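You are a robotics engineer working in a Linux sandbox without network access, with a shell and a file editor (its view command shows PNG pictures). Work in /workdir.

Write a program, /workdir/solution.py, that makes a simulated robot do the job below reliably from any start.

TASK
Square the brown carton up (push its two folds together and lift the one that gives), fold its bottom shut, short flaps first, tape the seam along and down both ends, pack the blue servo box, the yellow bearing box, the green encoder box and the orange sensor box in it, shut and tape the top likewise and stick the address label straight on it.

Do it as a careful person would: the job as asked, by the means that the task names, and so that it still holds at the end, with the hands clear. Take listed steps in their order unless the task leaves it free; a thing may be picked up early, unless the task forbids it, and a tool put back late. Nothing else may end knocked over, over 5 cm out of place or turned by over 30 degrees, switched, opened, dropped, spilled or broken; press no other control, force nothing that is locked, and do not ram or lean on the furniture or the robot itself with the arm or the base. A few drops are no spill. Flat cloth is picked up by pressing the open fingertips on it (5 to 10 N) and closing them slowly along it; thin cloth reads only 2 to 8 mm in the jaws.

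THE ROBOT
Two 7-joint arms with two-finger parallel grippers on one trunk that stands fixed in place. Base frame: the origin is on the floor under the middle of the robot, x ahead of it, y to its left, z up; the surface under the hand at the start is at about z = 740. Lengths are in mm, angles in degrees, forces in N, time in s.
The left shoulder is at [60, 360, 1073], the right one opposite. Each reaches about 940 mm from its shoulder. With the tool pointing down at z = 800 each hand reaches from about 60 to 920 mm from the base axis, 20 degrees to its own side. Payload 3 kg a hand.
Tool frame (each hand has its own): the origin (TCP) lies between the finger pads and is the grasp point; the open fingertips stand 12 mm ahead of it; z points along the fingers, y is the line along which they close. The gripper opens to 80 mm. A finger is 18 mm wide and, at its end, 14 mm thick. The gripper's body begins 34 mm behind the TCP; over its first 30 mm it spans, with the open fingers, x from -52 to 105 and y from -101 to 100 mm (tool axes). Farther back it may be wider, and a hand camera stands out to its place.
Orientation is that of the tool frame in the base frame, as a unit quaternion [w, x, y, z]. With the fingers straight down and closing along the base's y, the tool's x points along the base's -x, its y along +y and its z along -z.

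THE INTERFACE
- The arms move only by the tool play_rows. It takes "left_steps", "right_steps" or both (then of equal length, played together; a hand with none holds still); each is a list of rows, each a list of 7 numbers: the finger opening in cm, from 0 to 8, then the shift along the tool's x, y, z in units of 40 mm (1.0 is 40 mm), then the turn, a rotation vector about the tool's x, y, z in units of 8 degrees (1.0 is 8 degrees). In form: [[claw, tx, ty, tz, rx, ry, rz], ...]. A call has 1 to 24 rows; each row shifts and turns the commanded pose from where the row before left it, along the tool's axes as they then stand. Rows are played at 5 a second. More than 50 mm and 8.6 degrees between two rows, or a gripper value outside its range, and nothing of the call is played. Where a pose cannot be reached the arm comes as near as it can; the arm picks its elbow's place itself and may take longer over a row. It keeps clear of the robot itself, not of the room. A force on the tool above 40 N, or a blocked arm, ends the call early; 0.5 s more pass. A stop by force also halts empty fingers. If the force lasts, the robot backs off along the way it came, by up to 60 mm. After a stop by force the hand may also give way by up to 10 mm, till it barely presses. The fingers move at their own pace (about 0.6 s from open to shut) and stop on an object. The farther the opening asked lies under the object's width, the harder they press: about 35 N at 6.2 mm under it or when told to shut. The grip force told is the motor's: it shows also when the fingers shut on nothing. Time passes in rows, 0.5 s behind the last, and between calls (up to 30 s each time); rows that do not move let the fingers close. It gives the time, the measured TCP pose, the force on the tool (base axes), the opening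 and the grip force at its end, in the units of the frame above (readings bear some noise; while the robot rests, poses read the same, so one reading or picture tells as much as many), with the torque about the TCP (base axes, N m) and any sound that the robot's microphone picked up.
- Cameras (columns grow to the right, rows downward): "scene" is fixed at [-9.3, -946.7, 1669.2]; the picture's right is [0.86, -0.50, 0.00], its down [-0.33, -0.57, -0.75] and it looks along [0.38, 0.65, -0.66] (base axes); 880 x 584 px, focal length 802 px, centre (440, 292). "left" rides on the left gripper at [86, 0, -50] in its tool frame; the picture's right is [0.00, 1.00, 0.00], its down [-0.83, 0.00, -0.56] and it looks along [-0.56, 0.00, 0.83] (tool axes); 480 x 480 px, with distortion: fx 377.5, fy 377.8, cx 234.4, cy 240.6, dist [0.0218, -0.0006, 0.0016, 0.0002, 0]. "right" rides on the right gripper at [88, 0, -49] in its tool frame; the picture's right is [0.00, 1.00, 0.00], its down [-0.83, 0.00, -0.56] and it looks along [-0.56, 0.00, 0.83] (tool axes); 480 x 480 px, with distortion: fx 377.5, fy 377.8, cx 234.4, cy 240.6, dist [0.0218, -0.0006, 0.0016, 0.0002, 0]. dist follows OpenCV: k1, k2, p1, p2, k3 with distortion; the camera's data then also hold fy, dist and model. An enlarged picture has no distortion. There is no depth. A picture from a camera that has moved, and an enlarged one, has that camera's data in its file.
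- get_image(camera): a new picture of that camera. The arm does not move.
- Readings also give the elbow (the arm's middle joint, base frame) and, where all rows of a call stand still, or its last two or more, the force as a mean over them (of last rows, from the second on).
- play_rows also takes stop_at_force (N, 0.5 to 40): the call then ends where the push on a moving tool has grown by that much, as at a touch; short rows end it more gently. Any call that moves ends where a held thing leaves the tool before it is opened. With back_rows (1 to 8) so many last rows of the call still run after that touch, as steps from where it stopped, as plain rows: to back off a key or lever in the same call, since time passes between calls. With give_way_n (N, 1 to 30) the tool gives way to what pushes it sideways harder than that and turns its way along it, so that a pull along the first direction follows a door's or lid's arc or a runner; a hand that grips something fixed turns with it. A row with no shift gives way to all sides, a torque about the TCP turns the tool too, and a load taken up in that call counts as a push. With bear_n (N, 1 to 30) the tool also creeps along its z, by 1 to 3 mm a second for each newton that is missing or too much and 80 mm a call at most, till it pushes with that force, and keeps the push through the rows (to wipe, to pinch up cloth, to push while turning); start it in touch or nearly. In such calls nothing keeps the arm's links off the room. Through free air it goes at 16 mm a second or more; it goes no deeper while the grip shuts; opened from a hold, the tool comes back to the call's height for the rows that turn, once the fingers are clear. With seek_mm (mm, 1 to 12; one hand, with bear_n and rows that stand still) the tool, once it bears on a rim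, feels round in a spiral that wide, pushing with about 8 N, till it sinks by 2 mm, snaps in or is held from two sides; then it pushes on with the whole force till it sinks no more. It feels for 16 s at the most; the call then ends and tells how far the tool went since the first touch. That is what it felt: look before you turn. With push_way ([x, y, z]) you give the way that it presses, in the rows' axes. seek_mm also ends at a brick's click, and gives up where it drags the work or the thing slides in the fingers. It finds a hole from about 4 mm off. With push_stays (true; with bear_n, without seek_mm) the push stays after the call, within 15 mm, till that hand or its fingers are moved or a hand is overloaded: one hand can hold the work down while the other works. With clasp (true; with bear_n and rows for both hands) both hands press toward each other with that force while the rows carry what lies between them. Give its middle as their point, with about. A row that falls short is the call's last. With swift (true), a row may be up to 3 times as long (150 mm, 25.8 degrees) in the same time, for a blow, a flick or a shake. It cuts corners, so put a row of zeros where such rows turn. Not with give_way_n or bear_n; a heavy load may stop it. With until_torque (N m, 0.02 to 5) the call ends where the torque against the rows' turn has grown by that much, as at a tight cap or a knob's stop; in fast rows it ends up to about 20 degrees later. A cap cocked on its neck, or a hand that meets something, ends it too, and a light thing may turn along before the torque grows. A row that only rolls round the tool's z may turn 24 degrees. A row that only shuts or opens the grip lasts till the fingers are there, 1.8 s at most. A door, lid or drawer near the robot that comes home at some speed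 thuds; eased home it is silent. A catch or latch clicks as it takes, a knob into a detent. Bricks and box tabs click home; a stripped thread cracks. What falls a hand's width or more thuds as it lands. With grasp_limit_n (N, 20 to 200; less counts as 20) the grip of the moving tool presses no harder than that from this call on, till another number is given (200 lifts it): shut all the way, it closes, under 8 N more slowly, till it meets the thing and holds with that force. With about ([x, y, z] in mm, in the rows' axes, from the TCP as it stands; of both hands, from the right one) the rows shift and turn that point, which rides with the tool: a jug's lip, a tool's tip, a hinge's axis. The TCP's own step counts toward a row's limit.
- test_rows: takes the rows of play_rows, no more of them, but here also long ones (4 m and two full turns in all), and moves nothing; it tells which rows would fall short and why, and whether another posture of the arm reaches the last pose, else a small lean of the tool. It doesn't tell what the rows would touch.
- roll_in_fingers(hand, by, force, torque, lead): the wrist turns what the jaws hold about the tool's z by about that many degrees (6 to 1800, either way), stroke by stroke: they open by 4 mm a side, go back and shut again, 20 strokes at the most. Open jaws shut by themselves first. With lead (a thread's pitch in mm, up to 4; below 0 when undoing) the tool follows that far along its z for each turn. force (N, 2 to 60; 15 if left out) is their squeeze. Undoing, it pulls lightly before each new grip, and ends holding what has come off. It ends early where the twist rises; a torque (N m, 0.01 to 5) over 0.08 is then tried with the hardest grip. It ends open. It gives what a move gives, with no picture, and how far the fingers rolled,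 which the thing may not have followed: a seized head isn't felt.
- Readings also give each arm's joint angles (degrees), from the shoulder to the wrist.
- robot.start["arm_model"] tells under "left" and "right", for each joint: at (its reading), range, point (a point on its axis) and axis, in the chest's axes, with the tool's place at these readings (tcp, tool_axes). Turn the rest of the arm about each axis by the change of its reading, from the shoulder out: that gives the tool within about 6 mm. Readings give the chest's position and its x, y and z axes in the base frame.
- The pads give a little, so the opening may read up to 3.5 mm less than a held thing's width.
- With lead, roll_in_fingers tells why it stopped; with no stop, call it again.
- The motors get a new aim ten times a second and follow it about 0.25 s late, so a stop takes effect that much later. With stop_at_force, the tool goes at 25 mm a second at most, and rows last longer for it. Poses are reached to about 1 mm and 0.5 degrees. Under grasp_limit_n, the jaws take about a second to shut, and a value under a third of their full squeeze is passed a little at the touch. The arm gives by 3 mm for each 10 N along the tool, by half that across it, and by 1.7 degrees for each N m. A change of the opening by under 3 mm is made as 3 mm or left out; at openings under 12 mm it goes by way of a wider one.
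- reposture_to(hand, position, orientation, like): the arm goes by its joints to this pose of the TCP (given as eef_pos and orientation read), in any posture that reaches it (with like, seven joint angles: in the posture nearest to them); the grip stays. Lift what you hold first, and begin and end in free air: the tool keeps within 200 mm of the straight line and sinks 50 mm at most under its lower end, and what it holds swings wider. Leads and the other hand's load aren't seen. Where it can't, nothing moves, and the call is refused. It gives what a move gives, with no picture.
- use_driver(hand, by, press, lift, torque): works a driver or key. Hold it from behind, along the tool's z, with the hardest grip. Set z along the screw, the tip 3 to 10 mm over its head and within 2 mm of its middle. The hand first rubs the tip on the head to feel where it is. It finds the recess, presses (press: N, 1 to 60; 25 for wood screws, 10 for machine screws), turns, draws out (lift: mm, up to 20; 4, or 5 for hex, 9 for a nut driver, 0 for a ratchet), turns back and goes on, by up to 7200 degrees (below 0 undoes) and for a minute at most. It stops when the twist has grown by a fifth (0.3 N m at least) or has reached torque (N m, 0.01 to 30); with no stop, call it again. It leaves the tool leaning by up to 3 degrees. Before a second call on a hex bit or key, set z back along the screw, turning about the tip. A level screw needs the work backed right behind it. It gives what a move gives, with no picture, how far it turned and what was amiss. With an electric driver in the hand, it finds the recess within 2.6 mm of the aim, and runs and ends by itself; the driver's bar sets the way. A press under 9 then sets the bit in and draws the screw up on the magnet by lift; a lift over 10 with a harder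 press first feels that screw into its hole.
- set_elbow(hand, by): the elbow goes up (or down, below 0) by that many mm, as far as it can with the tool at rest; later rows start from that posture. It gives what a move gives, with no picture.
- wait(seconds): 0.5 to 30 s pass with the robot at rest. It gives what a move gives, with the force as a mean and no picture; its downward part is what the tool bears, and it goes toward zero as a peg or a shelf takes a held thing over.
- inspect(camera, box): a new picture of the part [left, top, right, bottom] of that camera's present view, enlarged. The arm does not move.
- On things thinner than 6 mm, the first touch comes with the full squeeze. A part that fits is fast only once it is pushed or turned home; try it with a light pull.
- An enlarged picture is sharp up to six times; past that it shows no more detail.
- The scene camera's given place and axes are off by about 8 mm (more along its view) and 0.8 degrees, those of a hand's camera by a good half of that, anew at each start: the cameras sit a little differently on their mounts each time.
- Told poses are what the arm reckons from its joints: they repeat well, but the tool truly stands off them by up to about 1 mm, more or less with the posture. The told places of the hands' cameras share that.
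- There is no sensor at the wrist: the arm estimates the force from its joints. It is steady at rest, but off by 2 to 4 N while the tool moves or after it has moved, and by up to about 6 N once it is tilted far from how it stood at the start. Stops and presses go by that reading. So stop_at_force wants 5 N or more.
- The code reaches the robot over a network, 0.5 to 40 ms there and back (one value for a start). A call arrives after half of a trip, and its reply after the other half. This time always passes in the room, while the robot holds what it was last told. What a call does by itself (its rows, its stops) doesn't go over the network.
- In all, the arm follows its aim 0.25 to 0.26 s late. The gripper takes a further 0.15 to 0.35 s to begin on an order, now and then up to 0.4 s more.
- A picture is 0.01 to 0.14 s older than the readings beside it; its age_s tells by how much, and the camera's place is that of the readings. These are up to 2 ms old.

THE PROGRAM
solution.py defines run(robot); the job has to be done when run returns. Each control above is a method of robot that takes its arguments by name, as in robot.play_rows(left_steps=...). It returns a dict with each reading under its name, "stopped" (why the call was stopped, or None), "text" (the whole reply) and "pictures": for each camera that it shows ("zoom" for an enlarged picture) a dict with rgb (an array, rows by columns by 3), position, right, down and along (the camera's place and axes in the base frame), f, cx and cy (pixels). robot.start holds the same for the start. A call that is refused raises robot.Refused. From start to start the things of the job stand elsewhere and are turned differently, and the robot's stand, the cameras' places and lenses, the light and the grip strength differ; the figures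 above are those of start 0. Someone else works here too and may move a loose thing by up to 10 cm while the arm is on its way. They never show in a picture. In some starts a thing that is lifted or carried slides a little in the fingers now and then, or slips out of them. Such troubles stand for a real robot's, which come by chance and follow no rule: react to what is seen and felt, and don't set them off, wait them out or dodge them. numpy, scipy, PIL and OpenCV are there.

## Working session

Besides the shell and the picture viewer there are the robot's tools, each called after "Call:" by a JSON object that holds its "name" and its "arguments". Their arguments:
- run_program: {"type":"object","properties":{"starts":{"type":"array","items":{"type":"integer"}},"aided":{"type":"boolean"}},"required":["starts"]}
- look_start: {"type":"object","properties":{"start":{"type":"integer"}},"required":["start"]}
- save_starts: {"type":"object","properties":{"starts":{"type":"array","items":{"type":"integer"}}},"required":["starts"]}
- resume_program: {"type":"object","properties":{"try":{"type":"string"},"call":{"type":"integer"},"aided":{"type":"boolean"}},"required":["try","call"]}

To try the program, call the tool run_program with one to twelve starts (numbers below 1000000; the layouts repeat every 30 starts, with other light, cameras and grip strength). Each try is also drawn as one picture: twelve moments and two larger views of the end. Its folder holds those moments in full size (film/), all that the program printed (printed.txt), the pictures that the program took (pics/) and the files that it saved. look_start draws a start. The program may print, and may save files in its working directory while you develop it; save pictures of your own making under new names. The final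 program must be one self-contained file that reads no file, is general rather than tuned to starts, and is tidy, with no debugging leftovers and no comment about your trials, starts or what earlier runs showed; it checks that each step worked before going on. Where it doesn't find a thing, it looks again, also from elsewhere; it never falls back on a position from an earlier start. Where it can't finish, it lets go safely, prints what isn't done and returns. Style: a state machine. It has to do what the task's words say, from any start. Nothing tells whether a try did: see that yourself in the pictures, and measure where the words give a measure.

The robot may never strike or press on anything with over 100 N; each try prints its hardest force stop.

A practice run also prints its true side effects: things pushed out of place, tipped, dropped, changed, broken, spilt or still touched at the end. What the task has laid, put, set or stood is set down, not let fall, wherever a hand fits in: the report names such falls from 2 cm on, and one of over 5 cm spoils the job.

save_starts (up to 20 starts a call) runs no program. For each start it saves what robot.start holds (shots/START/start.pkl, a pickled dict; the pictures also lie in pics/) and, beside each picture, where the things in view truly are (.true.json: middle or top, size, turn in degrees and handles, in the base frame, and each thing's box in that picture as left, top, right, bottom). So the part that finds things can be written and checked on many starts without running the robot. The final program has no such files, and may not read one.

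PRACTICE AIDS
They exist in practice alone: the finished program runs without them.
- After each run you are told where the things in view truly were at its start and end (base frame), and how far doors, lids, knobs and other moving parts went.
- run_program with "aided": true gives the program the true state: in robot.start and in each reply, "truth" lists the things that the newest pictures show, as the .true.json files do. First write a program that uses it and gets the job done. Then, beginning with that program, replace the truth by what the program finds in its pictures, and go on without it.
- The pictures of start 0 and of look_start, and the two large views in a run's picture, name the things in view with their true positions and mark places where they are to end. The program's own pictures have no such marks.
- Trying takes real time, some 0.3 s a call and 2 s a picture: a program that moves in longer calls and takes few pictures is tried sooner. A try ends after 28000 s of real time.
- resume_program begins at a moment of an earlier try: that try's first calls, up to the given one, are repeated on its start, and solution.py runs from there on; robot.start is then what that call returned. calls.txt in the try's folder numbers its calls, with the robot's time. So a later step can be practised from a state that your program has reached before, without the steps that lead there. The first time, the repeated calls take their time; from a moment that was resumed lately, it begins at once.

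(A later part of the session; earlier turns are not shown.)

View /workdir/m1.png

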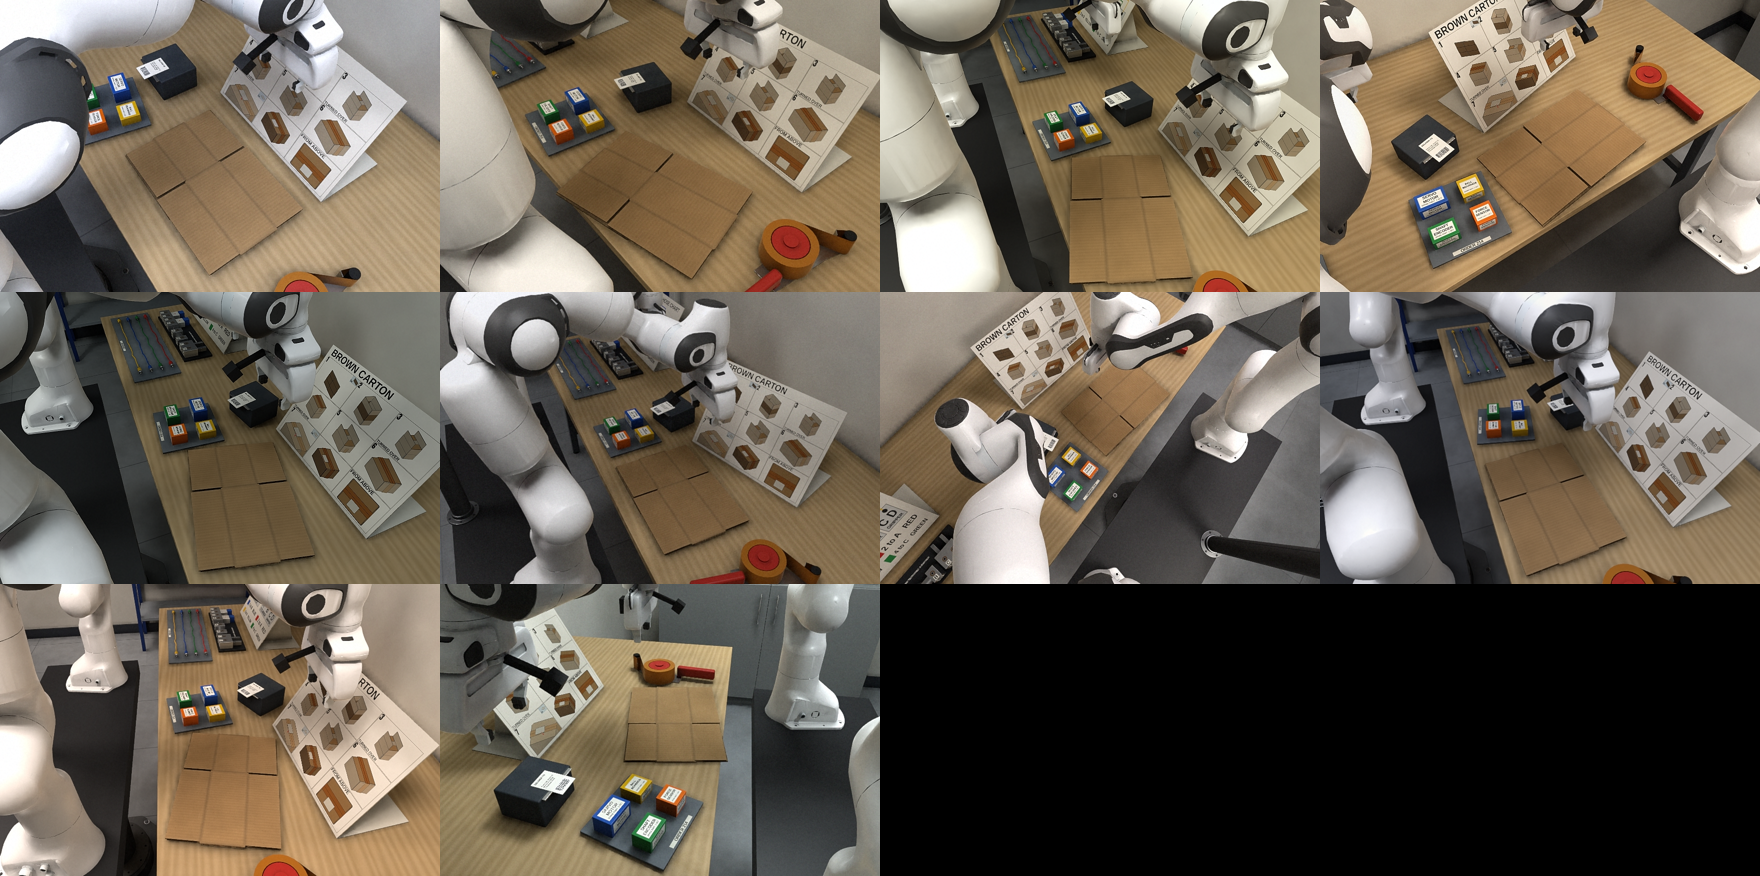

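```bash
cd /workdir; cat > base0.py <<'E'
import numpy as np, math
from scipy.spatial.transform import Rotation as Rot
def V(*a): return np.array(a,float)
def unit(v): 
    v=np.asarray(v,float); return v/np.linalg.norm(v)
def frame(z,x=None,y=None):
    z=unit(z)
    if x is not None:
        x=np.asarray(x,float); x=unit(x-z*(x@z)); y=np.cross(z,x)
    else:
        y=np.asarray(y,float); y=unit(y-z*(y@z)); x=np.cross(y,z)
    return np.column_stack([x,y,z])
def rot(axis,deg): return Rot.from_rotvec(unit(axis)*math.radians(deg)).as_matrix()
def down(yaw=0): return rot([0,0,1],yaw)@frame([0,0,-1],x=[-1,0,0])
class Bot:
    def __init__(s,robot):
        s.r=robot; s.last=robot.start
        s.grip={h:s.last[h+'_opening'] for h in('left','right')}
    def pose(s,h):
        q=s.last[h+'_orientation']
        return np.array(s.last[h+'_eef_pos'],float),Rot.from_quat([q[1],q[2],q[3],q[0]]).as_matrix()
    def rows(s,h,p,R,n=None,step=45,turn=8,grip=None):
        p0,R0=s.pose(h)
        rv=Rot.from_matrix(R0.T@R).as_rotvec()
        if n is None: n=max(1,math.ceil(np.linalg.norm(p-p0)/step),math.ceil(np.degrees(np.linalg.norm(rv))/turn))
        out=[];Rc=R0
        g=s.grip[h] if grip is None else grip
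        for i in range(n):
            d=Rc.T@(p-p0)/n
            out.append([g/10,*(d/40),*(np.degrees(rv)/n/8)])
            Rc=Rc@Rot.from_rotvec(rv/n).as_matrix()
        return [[float(v) for v in r] for r in out]
    def go(s,h,p,R=None,grip=None,step=45,turn=8,**kw):
        if R is None: R=s.pose(h)[1]
        if grip is not None: s.grip[h]=grip
        rows=s.rows(h,np.array(p,float),R,step=step,turn=turn)
        for i in range(0,len(rows),24):
            s.last=s.r.play_rows(**{h+'_steps':rows[i:i+24]},**kw)
            if s.last['stopped']: print('stopped',s.last['stopped']); break
        p1,R1=s.pose(h)
        print(h,np.round(p,1),'->',p1,'ang',round(np.degrees(np.linalg.norm(Rot.from_matrix(R1.T@R).as_rotvec())),1),'F',s.last[h+'_wrist_force'],s.last[h+'_joint angles'])
        return s.last
    def look(s,h,cam,at,up=(0,0,1)):
        al=unit(V(*at)-V(*cam))
        C=frame(al,y=-np.asarray(up,float))  # right, down, along
        T=np.column_stack([[0,1,0],[-.826,0,-.5635],[-.5635,0,.826]])
        R=C@T.T
        u,_,vt=np.linalg.svd(R);R=u@vt
        s.go(h,V(*cam)-R@V(87,0,-50),R)
        return s.r.get_image(camera=h)
E
cat base0.py > solution.py; cat >> solution.py <<'E'
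def run(robot):
    b=Bot(robot)
    r=b.go('right',[450,-300,1100])
    print(r['text']); print(r.keys(), r['pictures'].keys())
    b.go('left',[450,300,1100])
    b.look('right',(480,-190,1080),(760,-170,860),up=(0,0,-1))
    for box in ([0,0,240,240],[240,0,480,240],[0,240,240,480],[240,240,480,480]):
        r=robot.inspect(camera='right',box=box)
    print(r['text'])
    b.look('right',(400,-520,1080),(435,-515,769),up=(-1,0,0))
    b.look('right',(500,-520,930),(520,-500,769),up=(-1,0,0))
    b.look('right',(400,-400,900),(500,-500,769),up=(-1,0,-1))
    b.look('right',(380,-240,1180),(400,-240,740),up=(-1,0,0))
    b.look('left',(400,140,1050),(420,140,740),up=(-1,0,0))
    b.look('left',(420,140,930),(560,140,800),up=(-1,0,0))
    robot.get_image(camera='scene')
    robot.inspect(camera='scene',box=[480,140,780,400])
    robot.inspect(camera='scene',box=[540,440,720,584])
    robot.inspect(camera='scene',box=[370,170,490,270])
E
```

```text
(no output)
```

Call:
{"name": "run_program", "arguments": {"starts": [0], "aided": true}}

```text
start 0: the program ran to its end; ended at 16 s after 24 calls; force stops 0; side effects: none; picture: runs/003_start0/film.png
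truly, at the start (base frame, mm): blue servo box middle [451.0, 172.0, 769.0], turned -107.0 degrees; brown carton inside top [358.0, -162.0, 823.0], turned -86.0 degrees; yellow bearing box middle [423.0, 81.0, 763.0], turned -107.0 degrees; green encoder box middle [368.0, 197.0, 766.0], turned -107.0 degrees; orange sensor box middle [341.0, 106.0, 767.0], turned -107.0 degrees; address label middle [556.0, 138.0, 815.0], turned -76.0 degrees; label feeder middle [600.0, 149.0, 777.0], turned -76.0 degrees; picking board middle [391.0, 143.0, 744.0], turned -107.0 degrees; brown carton back top flap middle [506.0, -312.0, 751.0], turned to 0.0 degrees (shut 90.0, open 0.0); brown carton right top flap middle [504.0, -342.0, 745.0], turned to -0.0 degrees (shut 90.0, open 0.0); brown carton back wall middle [415.0, -318.0, 751.0], turned to 178.0 degrees (shut 90.0, open 0.0); brown carton right wall middle [417.0, -349.0, 745.0], turned to 2.0 degrees (shut 90.0, open 0.0); carton leaflet middle [782.0, -169.0, 873.0], turned -86.0 degrees; red tape gun middle [435.0, -515.0, 769.0], turned -2.0 degrees; brown carton front top flap middle [494.0, -152.0, 742.0], turned to 0.0 degrees (shut 90.0, open 0.0); brown carton left top flap middle [488.0, -122.0, 748.0], turned to 0.0 degrees (shut 90.0, open 0.0)
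truly, at the end (base frame, mm): blue servo box middle [451.0, 172.0, 769.0], turned -107.0 degrees; brown carton inside top [358.0, -162.0, 823.0], turned -86.0 degrees; yellow bearing box middle [423.0, 81.0, 763.0], turned -107.0 degrees; green encoder box middle [368.0, 197.0, 766.0], turned -107.0 degrees; orange sensor box middle [341.0, 106.0, 767.0], turned -107.0 degrees; address label middle [556.0, 138.0, 815.0], turned -76.0 degrees; label feeder middle [600.0, 149.0, 777.0], turned -76.0 degrees; picking board middle [391.0, 143.0, 744.0], turned -107.0 degrees; brown carton left top flap middle [488.0, -122.0, 748.0], turned to 0.0 degrees (shut 90.0, open 0.0); brown carton left wall middle [401.0, -129.0, 748.0], turned to 2.0 degrees (shut 90.0, open 0.0); brown carton front top flap middle [494.0, -152.0, 742.0], turned to 0.0 degrees (shut 90.0, open 0.0); brown carton back wall middle [415.0, -318.0, 751.0], turned to 178.0 degrees (shut 90.0, open 0.0); brown carton back top flap middle [506.0, -312.0, 751.0], turned to 0.0 degrees (shut 90.0, open 0.0); brown carton right wall middle [417.0, -349.0, 745.0], turned to 2.0 degrees (shut 90.0, open 0.0); brown carton back bottom flap middle [324.0, -325.0, 751.0], turned to 0.0 degrees (shut 90.0, open 0.0); brown carton right top flap middle [504.0, -342.0, 745.0], turned to -0.0 degrees (shut 90.0, open 0.0)
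truly, parts that move: brown carton back top flap turns from 90 (shut) to 0 (open) degrees: 0 at the start, 0 to 0 on the way, 0 at the end; brown carton right top flap turns from 90 (shut) to 0 (open) degrees: -0 at the start, -0 to -0 on the way, -0 at the end; brown carton back wall turns from 90 (shut) to 0 (open) degrees: 178 at the start, 178 to 178 on the way, 178 at the end; brown carton right wall turns from 90 (shut) to 0 (open) degrees: 2 at the start, 2 to 2 on the way, 2 at the end; brown carton front top flap turns from 90 (shut) to 0 (open) degrees: 0 at the start, 0 to 0 on the way, 0 at the end; brown carton left top flap turns from 90 (shut) to 0 (open) degrees: 0 at the start, 0 to 0 on the way, 0 at the end; brown carton back bottom flap turns from 90 (shut) to 0 (open) degrees: 0 at the start, 0 to 0 on the way, 0 at the end; brown carton right bottom flap turns from 90 (shut) to 0 (open) degrees: -0 at the start, -0 to -0 on the way, -0 at the end
right [ 450 -300 1100] -> [ 449.9 -300.3 1098.8] ang 0.2 F [0.8, 2.0, -0.2] [3.1, -28.6, 5.0, 143.0, 2.6, 65.3, 6.5]
clock: 1.2
left_eef_pos: [523.1, 218.0, 1013.6]
left_orientation: [0.0, 0.0, 1.0, 0.0]
left_wrist_force: [1.2, -1.5, -0.1]
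left_wrist_torque: [0.11, 0.05, -0.37]
left_opening: 80.0
left_gripper_force: 0.0
left_joint angles: [12.3, -6.7, 4.7, 135.5, 0.7, 51.3, 16.5]
left_elbow: [102.0, 344.0, 1395.8]
right_eef_pos: [449.9, -300.3, 1098.8]
right_orientation: [0.001, 0.0, 1.0, 0.0]
right_wrist_force: [0.8, 2.0, -0.2]
right_wrist_torque: [-0.27, 0.19, 0.04]
right_opening: 80.0
right_gripper_force: 0.1
right_joint angles: [3.1, -28.6, 5.0, 143.0, 2.6, 65.3, 6.5]
right_elbow: [-18.9, -357.0, 1390.1]
right joints allow a turn about the tool's z of: [160.0, -270.0]
chest position: [0.4, -0.0, 1072.9]
chest axes: [[1.0, 0.0, -0.0004], [0.0, 1.0, 0.0], [0.0004, 0.0, 1.0]]
dict_keys(['stopped', 'text', 'clock', 'left_eef_pos', 'left_orientation', 'left_wrist_force', 'left_wrist_torque', 'left_opening', 'left_gripper_force', 'left_joint angles', 'left_elbow', 'right_eef_pos', 'right_orientation', 'right_wrist_force', 'right_wrist_torque', 'right_opening', 'right_gripper_force', 'right_joint angles', 'right_elbow', "right joints allow a turn about the tool's z of", 'chest position', 'chest axes', 'truth', 'pictures']) dict_keys([])
left [ 450  300 1100] -> [ 449.   299.7 1099.4] ang 0.3 F [1.7, -1.2, 0.4] [9.1, -28.6, -0.3, 143.0, -0.1, 65.4, 8.8]
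right [ 577.8 -183.  1058.7] -> [ 577.1 -182.6 1059.4] ang 0.2 F [1.1, 0.7, -0.8] [4.7, -6.7, 14.8, 133.4, -5.4, 36.3, 19.7]
2.02 times; it has an f, cx and cy of its own
right [ 453.5 -518.6  995.1] -> [ 454.7 -518.5  993.6] ang 0.6 F [-1.2, 0.5, 0.7] [-11.1, 0.6, -7.5, 127.4, -7.5, 78.9, -16.0]
right [ 554.4 -509.6  846.3] -> [ 554.  -511.   846.1] ang 0.6 F [-1.6, 0.2, 0.8] [-11.6, 29.2, -5.1, 110.6, 0.5, 68.5, -18.7]
right [ 480.6 -449.5  866.3] -> [ 480.8 -449.4  866. ] ang 0.2 F [1.7, 1.1, -1.1] [7.3, 4.4, -15.7, 149.3, -45.5, 31.3, 53.7]
right [ 427.7 -240.  1091.7] -> [ 428.7 -240.1 1092.6] ang 0.3 F [-1.6, 1.9, 0.2] [20.2, -9.1, -5.8, 123.6, 6.6, 96.0, 13.7]
left [449.4 140.  962.7] -> [450.1 140.9 963.8] ang 0.3 F [2.3, 0.3, 1.2] [16.6, 7.5, 7.9, 123.9, 11.5, 77.3, 19.4]
left [515.9 140.  900.5] -> [515.2 139.3 901.3] ang 0.2 F [1.7, 0.2, 1.7] [20.2, 6.2, 5.0, 143.5, -18.0, 19.5, 41.7]
```

```bash
cd /workdir; ls runs/003_start0 runs/003_start0/pics runs/003_start0/film; cat runs/003_start0/calls.txt; cat > mont.py <<'E'
import sys
from PIL import Image, ImageDraw
import argparse
ap=argparse.ArgumentParser();ap.add_argument('f',nargs='+');ap.add_argument('-c',type=int,default=3);ap.add_argument('-w',type=int,default=480);ap.add_argument('-r',type=int,default=0);ap.add_argument('-o',default='/workdir/m.png')
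a=ap.parse_args()
ims=[Image.open(f).convert('RGB') for f in a.f]
if a.r: ims=[i.rotate(a.r,expand=True) for i in ims]
ims=[i.resize((a.w,int(i.height*a.w/i.width)),Image.LANCZOS) for i in ims]
h=max(i.height for i in ims);rows=(len(ims)+a.c-1)//a.c
M=Image.new('RGB',(a.w*min(a.c,len(ims)),h*rows))
for k,i in enumerate(ims):
    ImageDraw.Draw(i).text((3,3),'/'.join(a.f[k].split('/')[-3:]).replace('/pics','').replace('.png',''),fill=(255,255,0))
    M.paste(i,((k%a.c)*a.w,(k//a.c)*h))
M.save(a.o)
E
```

```text
runs/003_start0:
calls.txt
film
film.png
pics
printed.txt
solution.py

runs/003_start0/film:
00_0s.png
01_0s.png
02_6s.png
03_6s.png
04_6s.png
05_12s.png
06_12s.png
07_16s.png
08_16s.png
09_16s.png
10_16s.png
11_16s.png

runs/003_start0/pics:
000_left.json
000_left.png
000_right.json
000_right.png
000_scene.json
000_scene.png
004_right.json
004_right.png
005_zoom.json
005_zoom.png
006_zoom.json
006_zoom.png
007_zoom.json
007_zoom.png
008_zoom.json
008_zoom.png
011_right.json
011_right.png
013_right.json
013_right.png
015_right.json
015_right.png
018_right.json
018_right.png
020_left.json
020_left.png
022_left.json
022_left.png
023_scene.json
023_scene.png
024_zoom.json
024_zoom.png
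025_zoom.json
025_zoom.png
026_zoom.json
026_zoom.png
1 1.2 s play_rows
2 2.5 s play_rows
3 3.8 s play_rows
4 3.9 s get_image
5 3.9 s inspect
6 3.9 s inspect
7 3.9 s inspect
8 4.0 s inspect
9 6.3 s play_rows
10 6.3 s get_image
11 7.7 s play_rows
12 7.7 s get_image
13 9.6 s play_rows
14 9.7 s get_image
15 11.6 s play_rows
16 11.6 s get_image
17 13.9 s play_rows
18 13.9 s get_image
19 15.7 s play_rows
20 15.7 s get_image
21 15.7 s get_image
22 15.8 s inspect
23 15.8 s inspect
24 15.8 s inspect
```

```bash
cd /workdir/runs/003_start0/pics; python3 /workdir/mont.py 008_zoom.png 007_zoom.png 006_zoom.png 005_zoom.png -c 2 -w 700 -r 180; python3 /workdir/mont.py 011_right.png 013_right.png 015_right.png 018_right.png 020_left.png 022_left.png -c 3 -w 600 -r 180 -o /workdir/m2.png;  python3 /workdir/mont.py 024_zoom.png 025_zoom.png 026_zoom.png -c 2 -w 800 -o /workdir/m3.png
```

```text
(no output)
```

View /workdir/m.png

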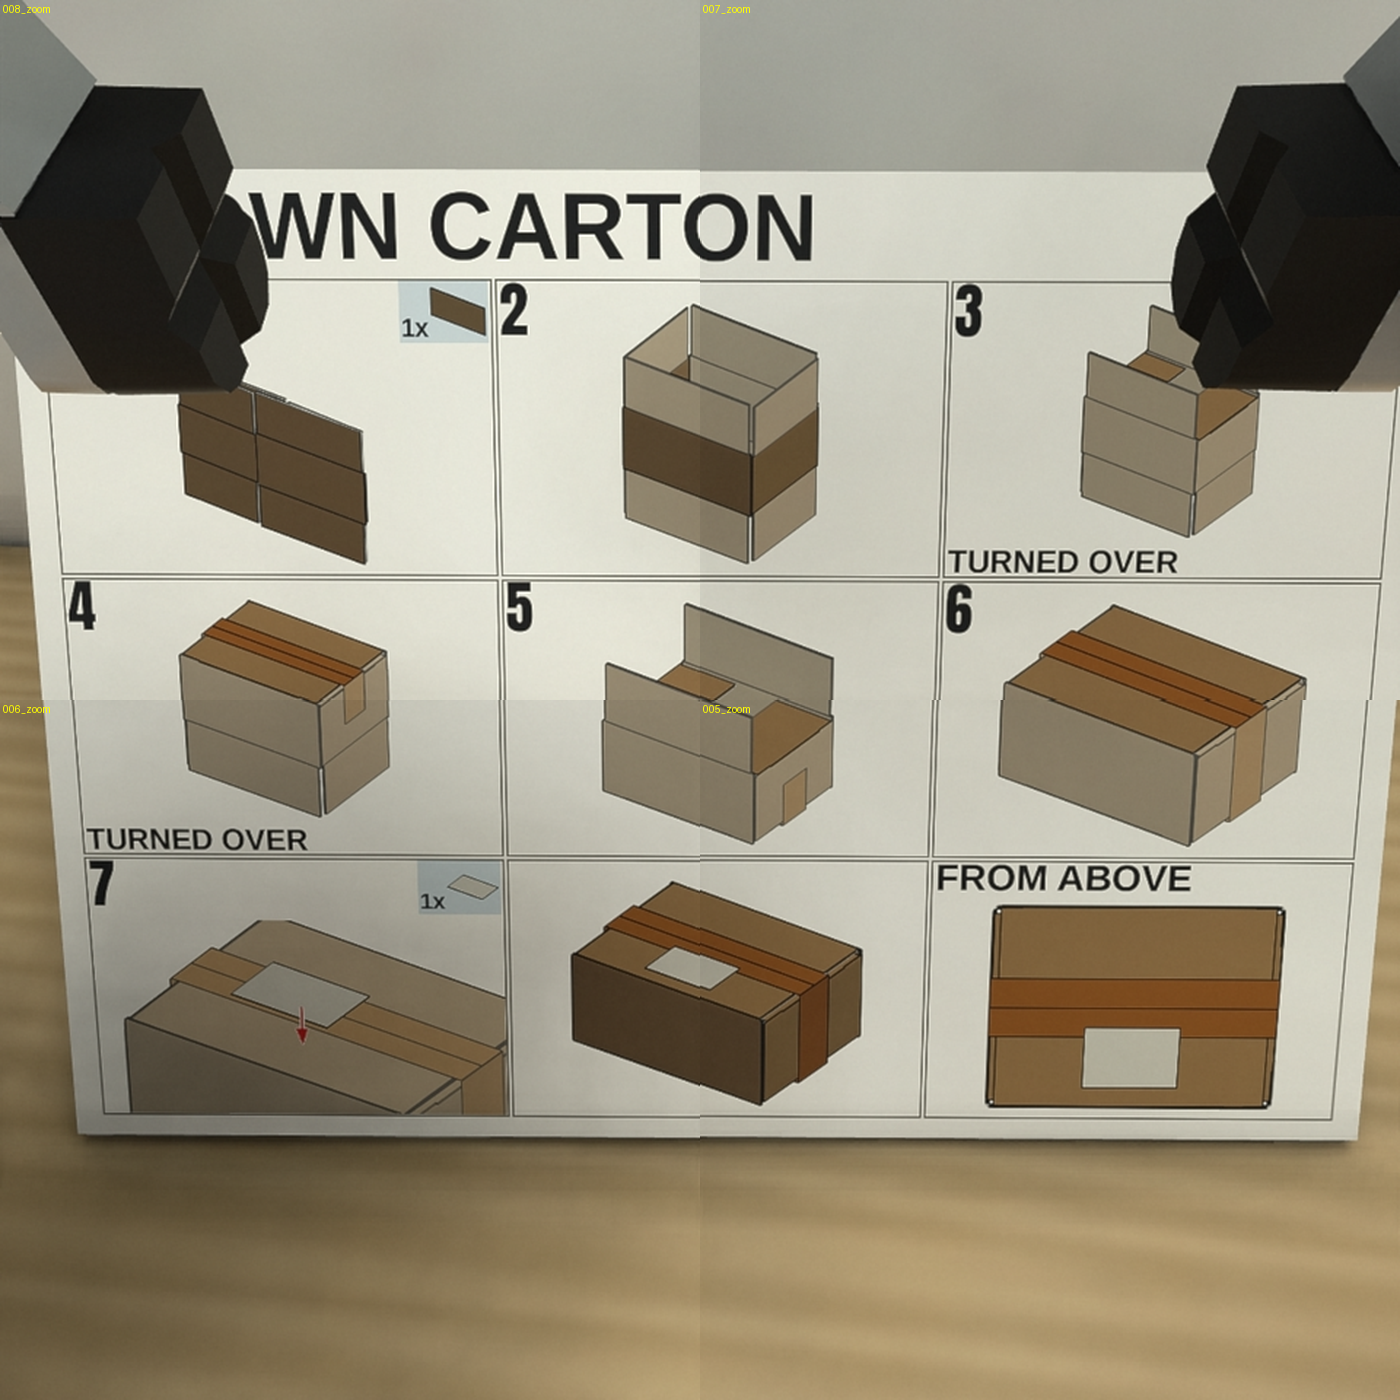

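View /workdir/m2.png

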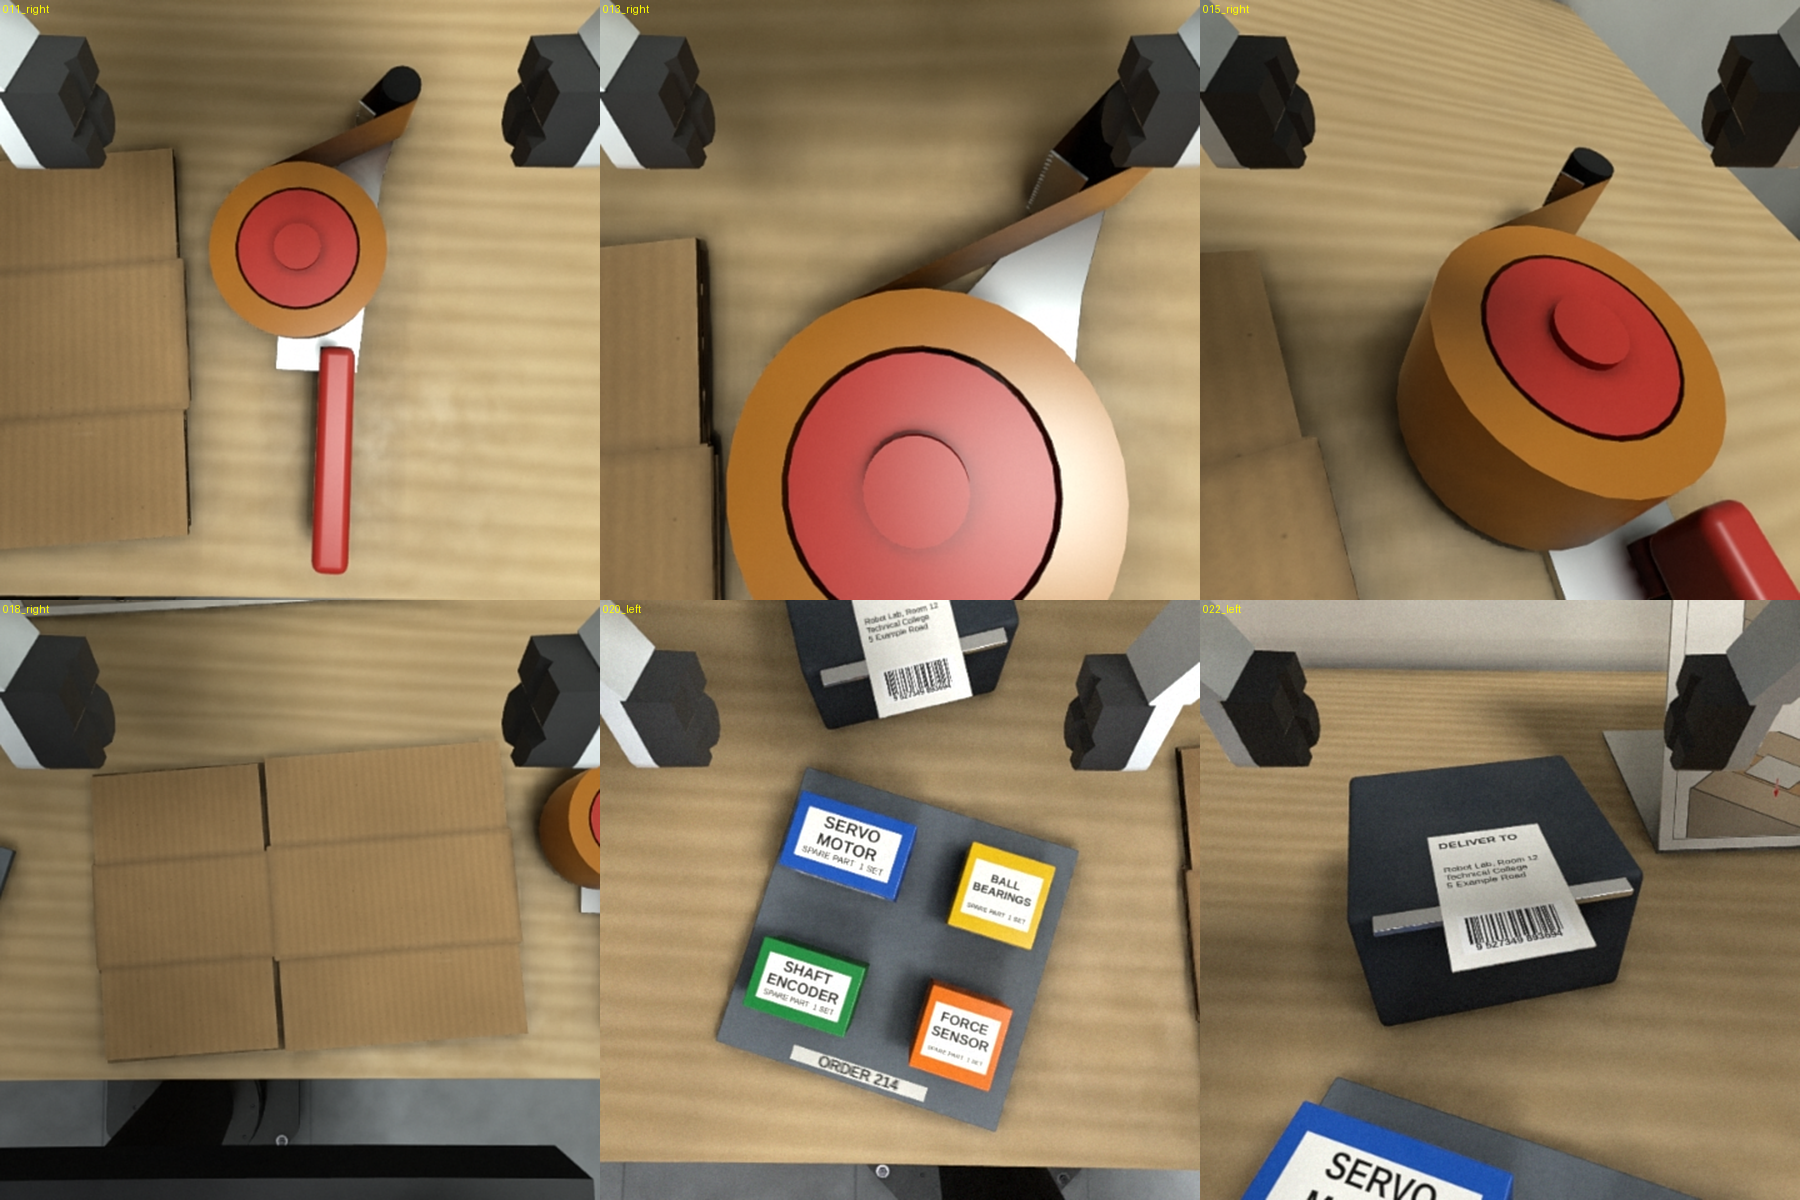

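View /workdir/m3.png

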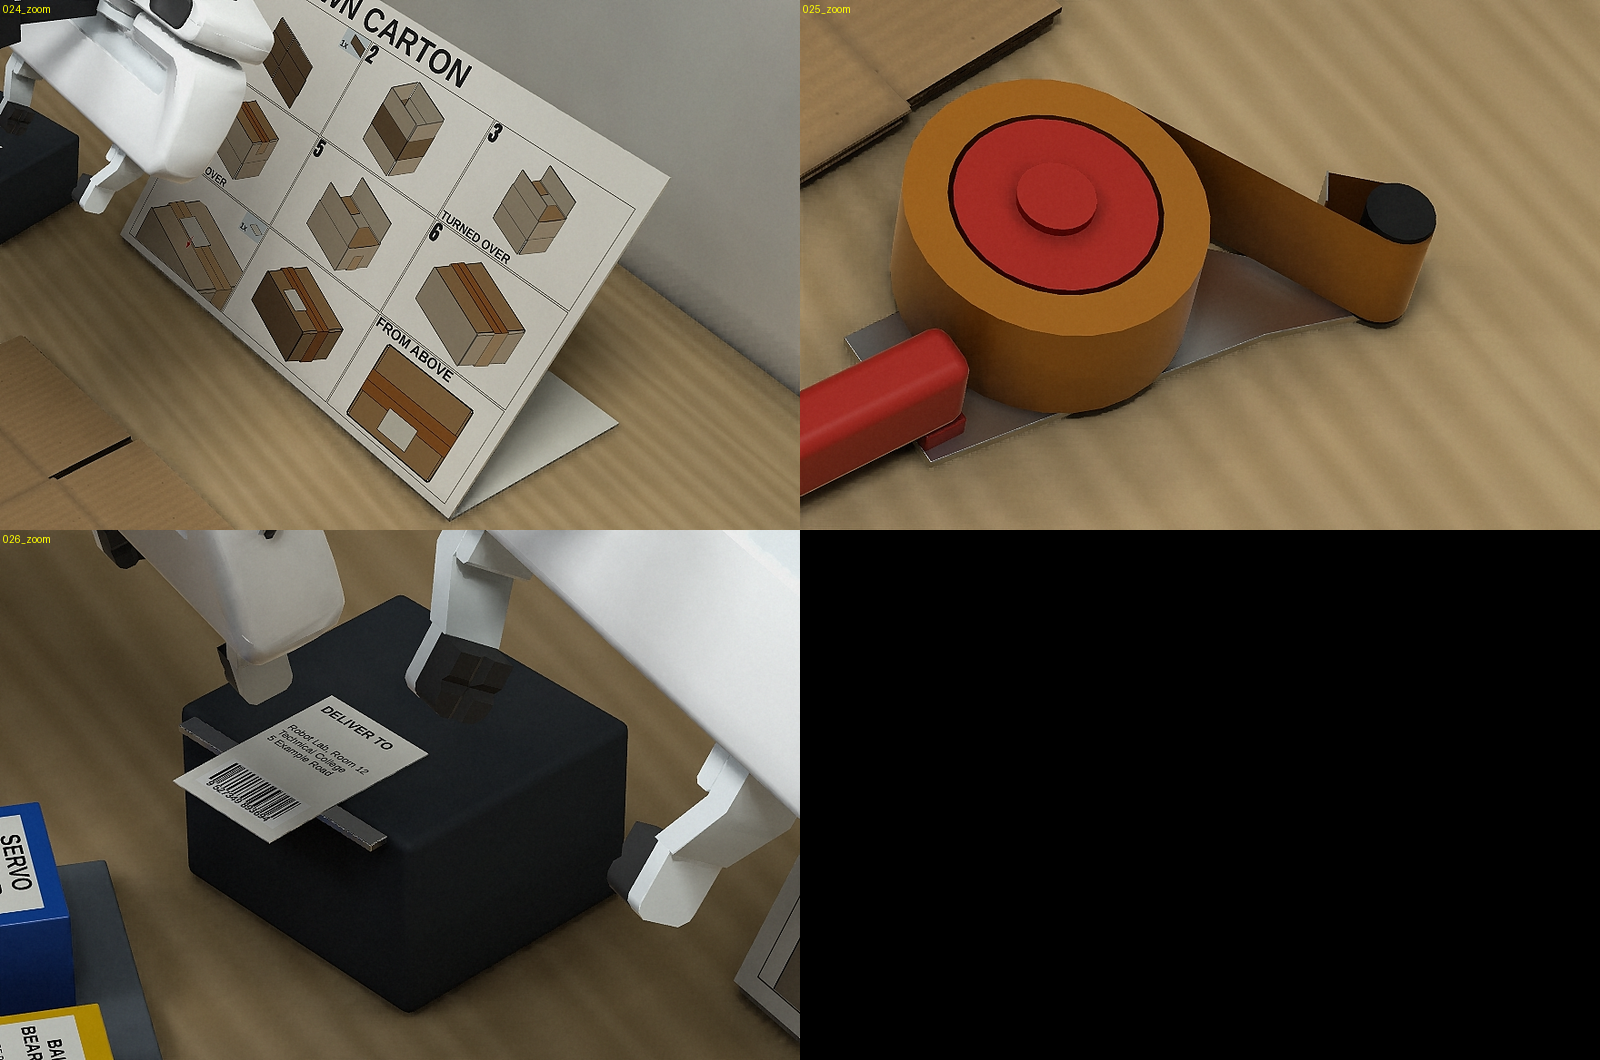

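```bash
cd /workdir; cat base0.py > solution.py; cat >> solution.py <<'E'
def run(robot):
    b=Bot(robot)
    # gripper shape
    b.go('right',[450,-150,1000],down(0),grip=0)
    b.go('left',[450,300,1100])
    b.look('left',(450,250,1100),(450,-150,1070),up=(0,0,-1))
    b.go('right',[450,-150,1000],down(90),grip=0)
    robot.get_image(camera='left')
    b.go('right',[450,-150,1000],down(-90),grip=80)
    robot.get_image(camera='left')
    b.go('right',[450,-150,1000],down(0),grip=0)
    b.go('left',[450,300,1100],down(0))
    b.go('right',[580,-350,800],down(0),grip=0)
    b.go('right',[580,-350,745],down(0),grip=0,stop_at_force=8)
    print(b.last['text'])
    for i in range(3):
        r=robot.play_rows(right_steps=[[0,0,0,0,0,0,0]]*3); print(r['right_eef_pos'],r['right_wrist_force'])
    for i in range(4):
        r=robot.play_rows(right_steps=[[0,0,0,.04,0,0,0]]+[[0,0,0,0,0,0,0]]*3); print(r['right_eef_pos'],r['right_wrist_force'])
    for i in range(3):
        r=robot.play_rows(right_steps=[[0,0,0,0,0,0,0]]*3); print(r['right_eef_pos'],r['right_wrist_force'])
    r=robot.play_rows(right_steps=[[0,0,0,-1,0,0,0]]); print(r['right_eef_pos'],r['right_wrist_force'])
    b.last=r
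    print(r['truth'])
    print(robot.test_rows(right_steps=[[0,-20,0,-1,0,0,0]]))
E
```

```text
(no output)
```

Call:
{"name": "run_program", "arguments": {"starts": [0], "aided": true}}

```text
start 0: the program ran to its end; ended at 33 s after 24 calls; force stops 0; side effects: none; picture: runs/004_start0/film.png
truly, at the start (base frame, mm): blue servo box middle [451.0, 172.0, 769.0], turned -107.0 degrees; brown carton inside top [358.0, -162.0, 823.0], turned -86.0 degrees; yellow bearing box middle [423.0, 81.0, 763.0], turned -107.0 degrees; green encoder box middle [368.0, 197.0, 766.0], turned -107.0 degrees; orange sensor box middle [341.0, 106.0, 767.0], turned -107.0 degrees; address label middle [556.0, 138.0, 815.0], turned -76.0 degrees; label feeder middle [600.0, 149.0, 777.0], turned -76.0 degrees; picking board middle [391.0, 143.0, 744.0], turned -107.0 degrees; brown carton back top flap middle [506.0, -312.0, 751.0], turned to 0.0 degrees (shut 90.0, open 0.0); brown carton right top flap middle [504.0, -342.0, 745.0], turned to -0.0 degrees (shut 90.0, open 0.0); brown carton back wall middle [415.0, -318.0, 751.0], turned to 178.0 degrees (shut 90.0, open 0.0); brown carton right wall middle [417.0, -349.0, 745.0], turned to 2.0 degrees (shut 90.0, open 0.0); carton leaflet middle [782.0, -169.0, 873.0], turned -86.0 degrees; red tape gun middle [435.0, -515.0, 769.0], turned -2.0 degrees; brown carton front top flap middle [494.0, -152.0, 742.0], turned to 0.0 degrees (shut 90.0, open 0.0); brown carton left top flap middle [488.0, -122.0, 748.0], turned to 0.0 degrees (shut 90.0, open 0.0)
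truly, at the end (base frame, mm): blue servo box middle [451.0, 172.0, 769.0], turned -107.0 degrees; brown carton inside top [358.0, -162.0, 823.0], turned -86.0 degrees; yellow bearing box middle [423.0, 81.0, 763.0], turned -107.0 degrees; green encoder box middle [368.0, 197.0, 766.0], turned -107.0 degrees; orange sensor box middle [341.0, 106.0, 767.0], turned -107.0 degrees; address label middle [556.0, 138.0, 815.0], turned -76.0 degrees; brown carton left top flap middle [488.0, -122.0, 748.0], turned to 0.0 degrees (shut 90.0, open 0.0); brown carton left wall middle [401.0, -129.0, 748.0], turned to 2.0 degrees (shut 90.0, open 0.0); brown carton front top flap middle [494.0, -152.0, 742.0], turned to 0.0 degrees (shut 90.0, open 0.0); brown carton left bottom flap middle [313.0, -136.0, 748.0], turned to 0.0 degrees (shut 90.0, open 0.0); brown carton front bottom flap middle [312.0, -166.0, 742.0], turned to 0.0 degrees (shut 90.0, open 0.0); brown carton back top flap middle [506.0, -312.0, 751.0], turned to 0.0 degrees (shut 90.0, open 0.0); brown carton back wall middle [415.0, -318.0, 751.0], turned to 178.0 degrees (shut 90.0, open 0.0); brown carton back bottom flap middle [324.0, -325.0, 751.0], turned to 0.0 degrees (shut 90.0, open 0.0); label feeder middle [600.0, 149.0, 777.0], turned -76.0 degrees; carton leaflet middle [782.0, -169.0, 873.0], turned -86.0 degrees
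truly, parts that move: brown carton back top flap turns from 90 (shut) to 0 (open) degrees: 0 at the start, 0 to 0 on the way, 0 at the end; brown carton right top flap turns from 90 (shut) to 0 (open) degrees: -0 at the start, -0 to -0 on the way, -0 at the end; brown carton back wall turns from 90 (shut) to 0 (open) degrees: 178 at the start, 178 to 178 on the way, 178 at the end; brown carton right wall turns from 90 (shut) to 0 (open) degrees: 2 at the start, 2 to 2 on the way, 2 at the end; brown carton front top flap turns from 90 (shut) to 0 (open) degrees: 0 at the start, 0 to 0 on the way, 0 at the end; brown carton left top flap turns from 90 (shut) to 0 (open) degrees: 0 at the start, 0 to 0 on the way, 0 at the end; brown carton left wall turns from 90 (shut) to 0 (open) degrees: 2 at the start, 2 to 2 on the way, 2 at the end; brown carton left bottom flap turns from 90 (shut) to 0 (open) degrees: 0 at the start, 0 to 0 on the way, 0 at the end
p_z': [749.0, 783.0]}, {'name': 'orange sensor box', 'centre': [341.0, 106.0, 767.0], 'size': [48.0, 48.0, 36.0], 'yaw': -107.0, 'tilt': 0, 'foot_top_z': [749.0, 785.0]}, {'name': 'address label', 'centre': [556.0, 138.0, 815.0], 'size': [50.0, 75.0, 0.0], 'yaw': -76.0, 'tilt': 0, 'foot_top_z': [815.0, 816.0]}, {'name': 'brown carton left top flap', 'centre': [488.0, -122.0, 748.0], 'handles': [[520.0, -120.0, 748.0]], 'moves': 'turns', 'axis': [-0.08, 1.0, -0.03], 'pivot': [447.0, -125.0, 748.0], 'now': 0.0, 'shut_open': [90.0, 0.0]}, {'name': 'brown carton left wall', 'centre': [401.0, -129.0, 748.0], 'moves': 'turns', 'axis': [-1.0, -0.08, 0.0], 'pivot': [407.0, -209.0, 749.0], 'now': 2.0, 'shut_open': [90.0, 0.0]}, {'name': 'brown carton front top flap', 'centre': [494.0, -152.0, 742.0], 'handles': [[526.0, -150.0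, 742.0]], 'moves': 'turns', 'axis': [0.08, -1.0, 0.0], 'pivot': [453.0, -155.0, 742.0], 'now': 0.0, 'shut_open': [90.0, 0.0]}, {'name': 'brown carton left bottom flap', 'centre': [313.0, -136.0, 748.0], 'handles': [[283.0, -164.0, 749.0]], 'moves': 'turns', 'axis': [0.08, -1.0, 0.03], 'pivot': [354.0, -132.0, 748.0], 'now': 0.0, 'shut_open': [90.0, 0.0]}, {'name': 'brown carton front bottom flap', 'centre': [312.0, -166.0, 742.0], 'handles': [[277.0, -133.0, 742.0]], 'moves': 'turns', 'axis': [-0.08, 1.0, 0.0], 'pivot': [352.0, -163.0, 742.0], 'now': 0.0, 'shut_open': [90.0, 0.0]}, {'name': 'brown carton back top flap', 'centre': [506.0, -312.0, 751.0], 'handles': [[538.0, -309.0, 751.0]], 'moves': 'turns', 'axis': [-0.08, 1.0, 0.0], 'pivot': [465.0, -315.0, 751.0], 'now': 0.0, 'shut_open': [90.0, 0.0]}, {'name': 'brown carton back wall', 'centre': [415.0, -318.0, 751.0], 'moves': 'turns', 'axis': [-1.0, -0.08, 0.0], 'pivot': [423.0, -428.0, 749.0], 'now': 178.0, 'shut_open': [90.0, 0.0]}, {'name': 'brown carton right top flap', 'centre': [504.0, -342.0, 745.0], 'handles': [[537.0, -339.0, 745.0]], 'moves': 'turns', 'axis': [0.08, -1.0, 0.03], 'pivot': [464.0, -345.0, 745.0], 'now': -0.0, 'shut_open': [90.0, 0.0]}, {'name': 'brown carton right wall', 'centre': [417.0, -349.0, 745.0], 'moves': 'turns', 'axis': [-1.0, -0.08, 0.0], 'pivot': [411.0, -269.0, 743.0], 'now': 2.0, 'shut_open': [90.0, 0.0]}, {'name': 'brown carton back bottom flap', 'centre': [324.0, -325.0, 751.0], 'handles': [[294.0, -363.0, 751.0]], 'moves': 'turns', 'axis': [0.08, -1.0, 0.0], 'pivot': [364.0, -322.0, 751.0], 'now': 0.0, 'shut_open': [90.0, 0.0]}], 'pictures': {}}
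```

```bash
cd /workdir/runs/004_start0; cut -c1-260 printed.txt; ls pics; cd pics;  python3 /workdir/mont.py $(ls *_left.png | tail -n +2) -c 3 -w 600 -r 180
```

```text
right [ 450 -150 1000] -> [ 449.7 -150.1  999.4] ang 0.3 F [-0.2, 0.3, 1.1] [11.5, -13.0, 16.8, 143.9, 4.9, 48.7, 24.9]
left [ 450  300 1100] -> [ 449.3  300.1 1099.5] ang 0.3 F [2.5, 0.2, 1.3] [9.1, -28.6, -0.3, 143.0, -0.1, 65.4, 8.8]
left [ 450.   156.7 1136.8] -> [ 450.6  155.8 1136.9] ang 0.3 F [2.0, -1.2, 1.1] [56.9, -36.0, -39.5, 147.0, 35.2, 48.2, -91.4]
right [ 450 -150 1000] -> [ 450.  -150.1  999.8] ang 0.3 F [0.1, 0.8, 0.1] [21.1, -12.6, 7.2, 144.1, 1.8, 48.3, -63.3]
right [ 450 -150 1000] -> [ 449.9 -150.6  999.8] ang 0.4 F [0.8, -0.1, -0.8] [103.7, -41.0, -71.7, 140.7, -43.9, 63.1, -208.9]
right [ 450 -150 1000] -> [ 448.5 -148.7 1000.1] ang 69.4 F [0.2, 2.1, -1.3] [125.5, -98.7, -68.4, 136.3, -80.2, 111.3, -208.6]
left [ 450  300 1100] -> [ 449.   300.1 1100.8] ang 0.3 F [1.5, -0.7, -0.5] [7.8, -28.4, 0.8, 142.7, 0.6, 65.9, 8.4]
right [ 580 -350  800] -> [ 448.3 -148.9  999. ] ang 69.4 F [0.9, 1.5, -0.6] [125.4, -98.6, -68.5, 136.4, -80.2, 111.3, -208.6]
right [ 580 -350  745] -> [ 448.3 -148.9  999. ] ang 69.4 F [1.1, 1.7, -0.7] [125.5, -98.6, -68.5, 136.4, -80.2, 111.3, -208.6]
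clock: 20.5
left_eef_pos: [449.2, 299.8, 1100.5]
left_orientation: [-0.001, 0.0, 1.0, -0.001]
left_wrist_force: [1.4, -0.4, -0.1]
left_wrist_torque: [0.0, 0.3, -0.15]
left_opening: 80.0
left_gripper_force: 0.1
left_joint angles: [7.9, -28.4, 0.7, 142.7, 0.6, 65.9, 8.3]
left_elbow: [-17.1, 370.0, 1390.0]
right_eef_pos: [448.3, -148.9, 999.0]
right_orientation: [0.002, 0.569, 0.822, -0.002]
right_wrist_force: [1.1, 1.7, -0.7]
right_wrist_torque: [-0.26, 0.17, -0.01]
right_opening: 0.0
right_gripper_force: 23.7
right_joint angles: [125.5, -98.6, -68.5, 136.4, -80.2, 111.3, -208.6]
right_elbow: [306.2, -573.9, 1056.0]
right hand out of reach, approached as far as the arm can: row 1 (row 1: joint 2, 7 at its end (1 is at the shoulder); short by 38.0 mm and 8.0 degrees)
right joints allow a turn about the tool's z of: [360.0, 0.0]
chest position: [0.0, -0.0, 1072.9]
chest axes: [[1.0, 0.0, 0.0], [0.0, 1.0, 0.0], [0.0, 0.0, 1.0]]
[448.3, -148.9, 999.0] [1.2, 1.6, -0.6]
[448.3, -148.9, 999.0] [1.0, 1.7, -0.6]
[448.3, -148.9, 999.0] [1.2, 1.7, -0.7]
[448.0, -149.4, 997.7] [0.7, 1.7, 0.4]
[448.0, -149.4, 995.8] [0.3, 1.0, -0.4]
[447.9, -149.2, 993.6] [0.7, 0.7, -1.1]
[448.2, -149.3, 992.6] [0.7, 0.6, -1.1]
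[448.2, -149.3, 992.6] [0.8, 0.7, -1.1]
[448.2, -149.3, 992.6] [0.6, 0.6, -1.1]
[448.2, -149.3, 992.6] [0.7, 0.5, -1.0]
[448.2, -149.7, 1032.2] [0.9, 1.0, -1.1]
[{'name': 'blue servo box', 'centre': [451.0, 172.0, 769.0], 'size': [70.0, 45.0, 40.0], 'yaw': -107.0, 'tilt': 0, 'foot_top_z': [749.0, 789.0]}, {'name': 'brown carton inside', 'top': [358.0, -162.0, 823.0], 'size': [208.0, 148.0], 'yaw': -86.0}, {'name': 'ye
{'stopped': None, 'text': 'right hand would fall short: row 1 (row 1: joint 2, 7 at its end (1 is at the shoulder); short by 790.0 mm and 0.0 degrees; no clear posture reaches the last pose from here)', 'right hand would fall short': 'row 1 (row 1: joint 2, 7 
000_left.json
000_left.png
000_right.json
000_right.png
000_scene.json
000_scene.png
005_left.json
005_left.png
007_left.json
007_left.png
010_left.json
010_left.png
```

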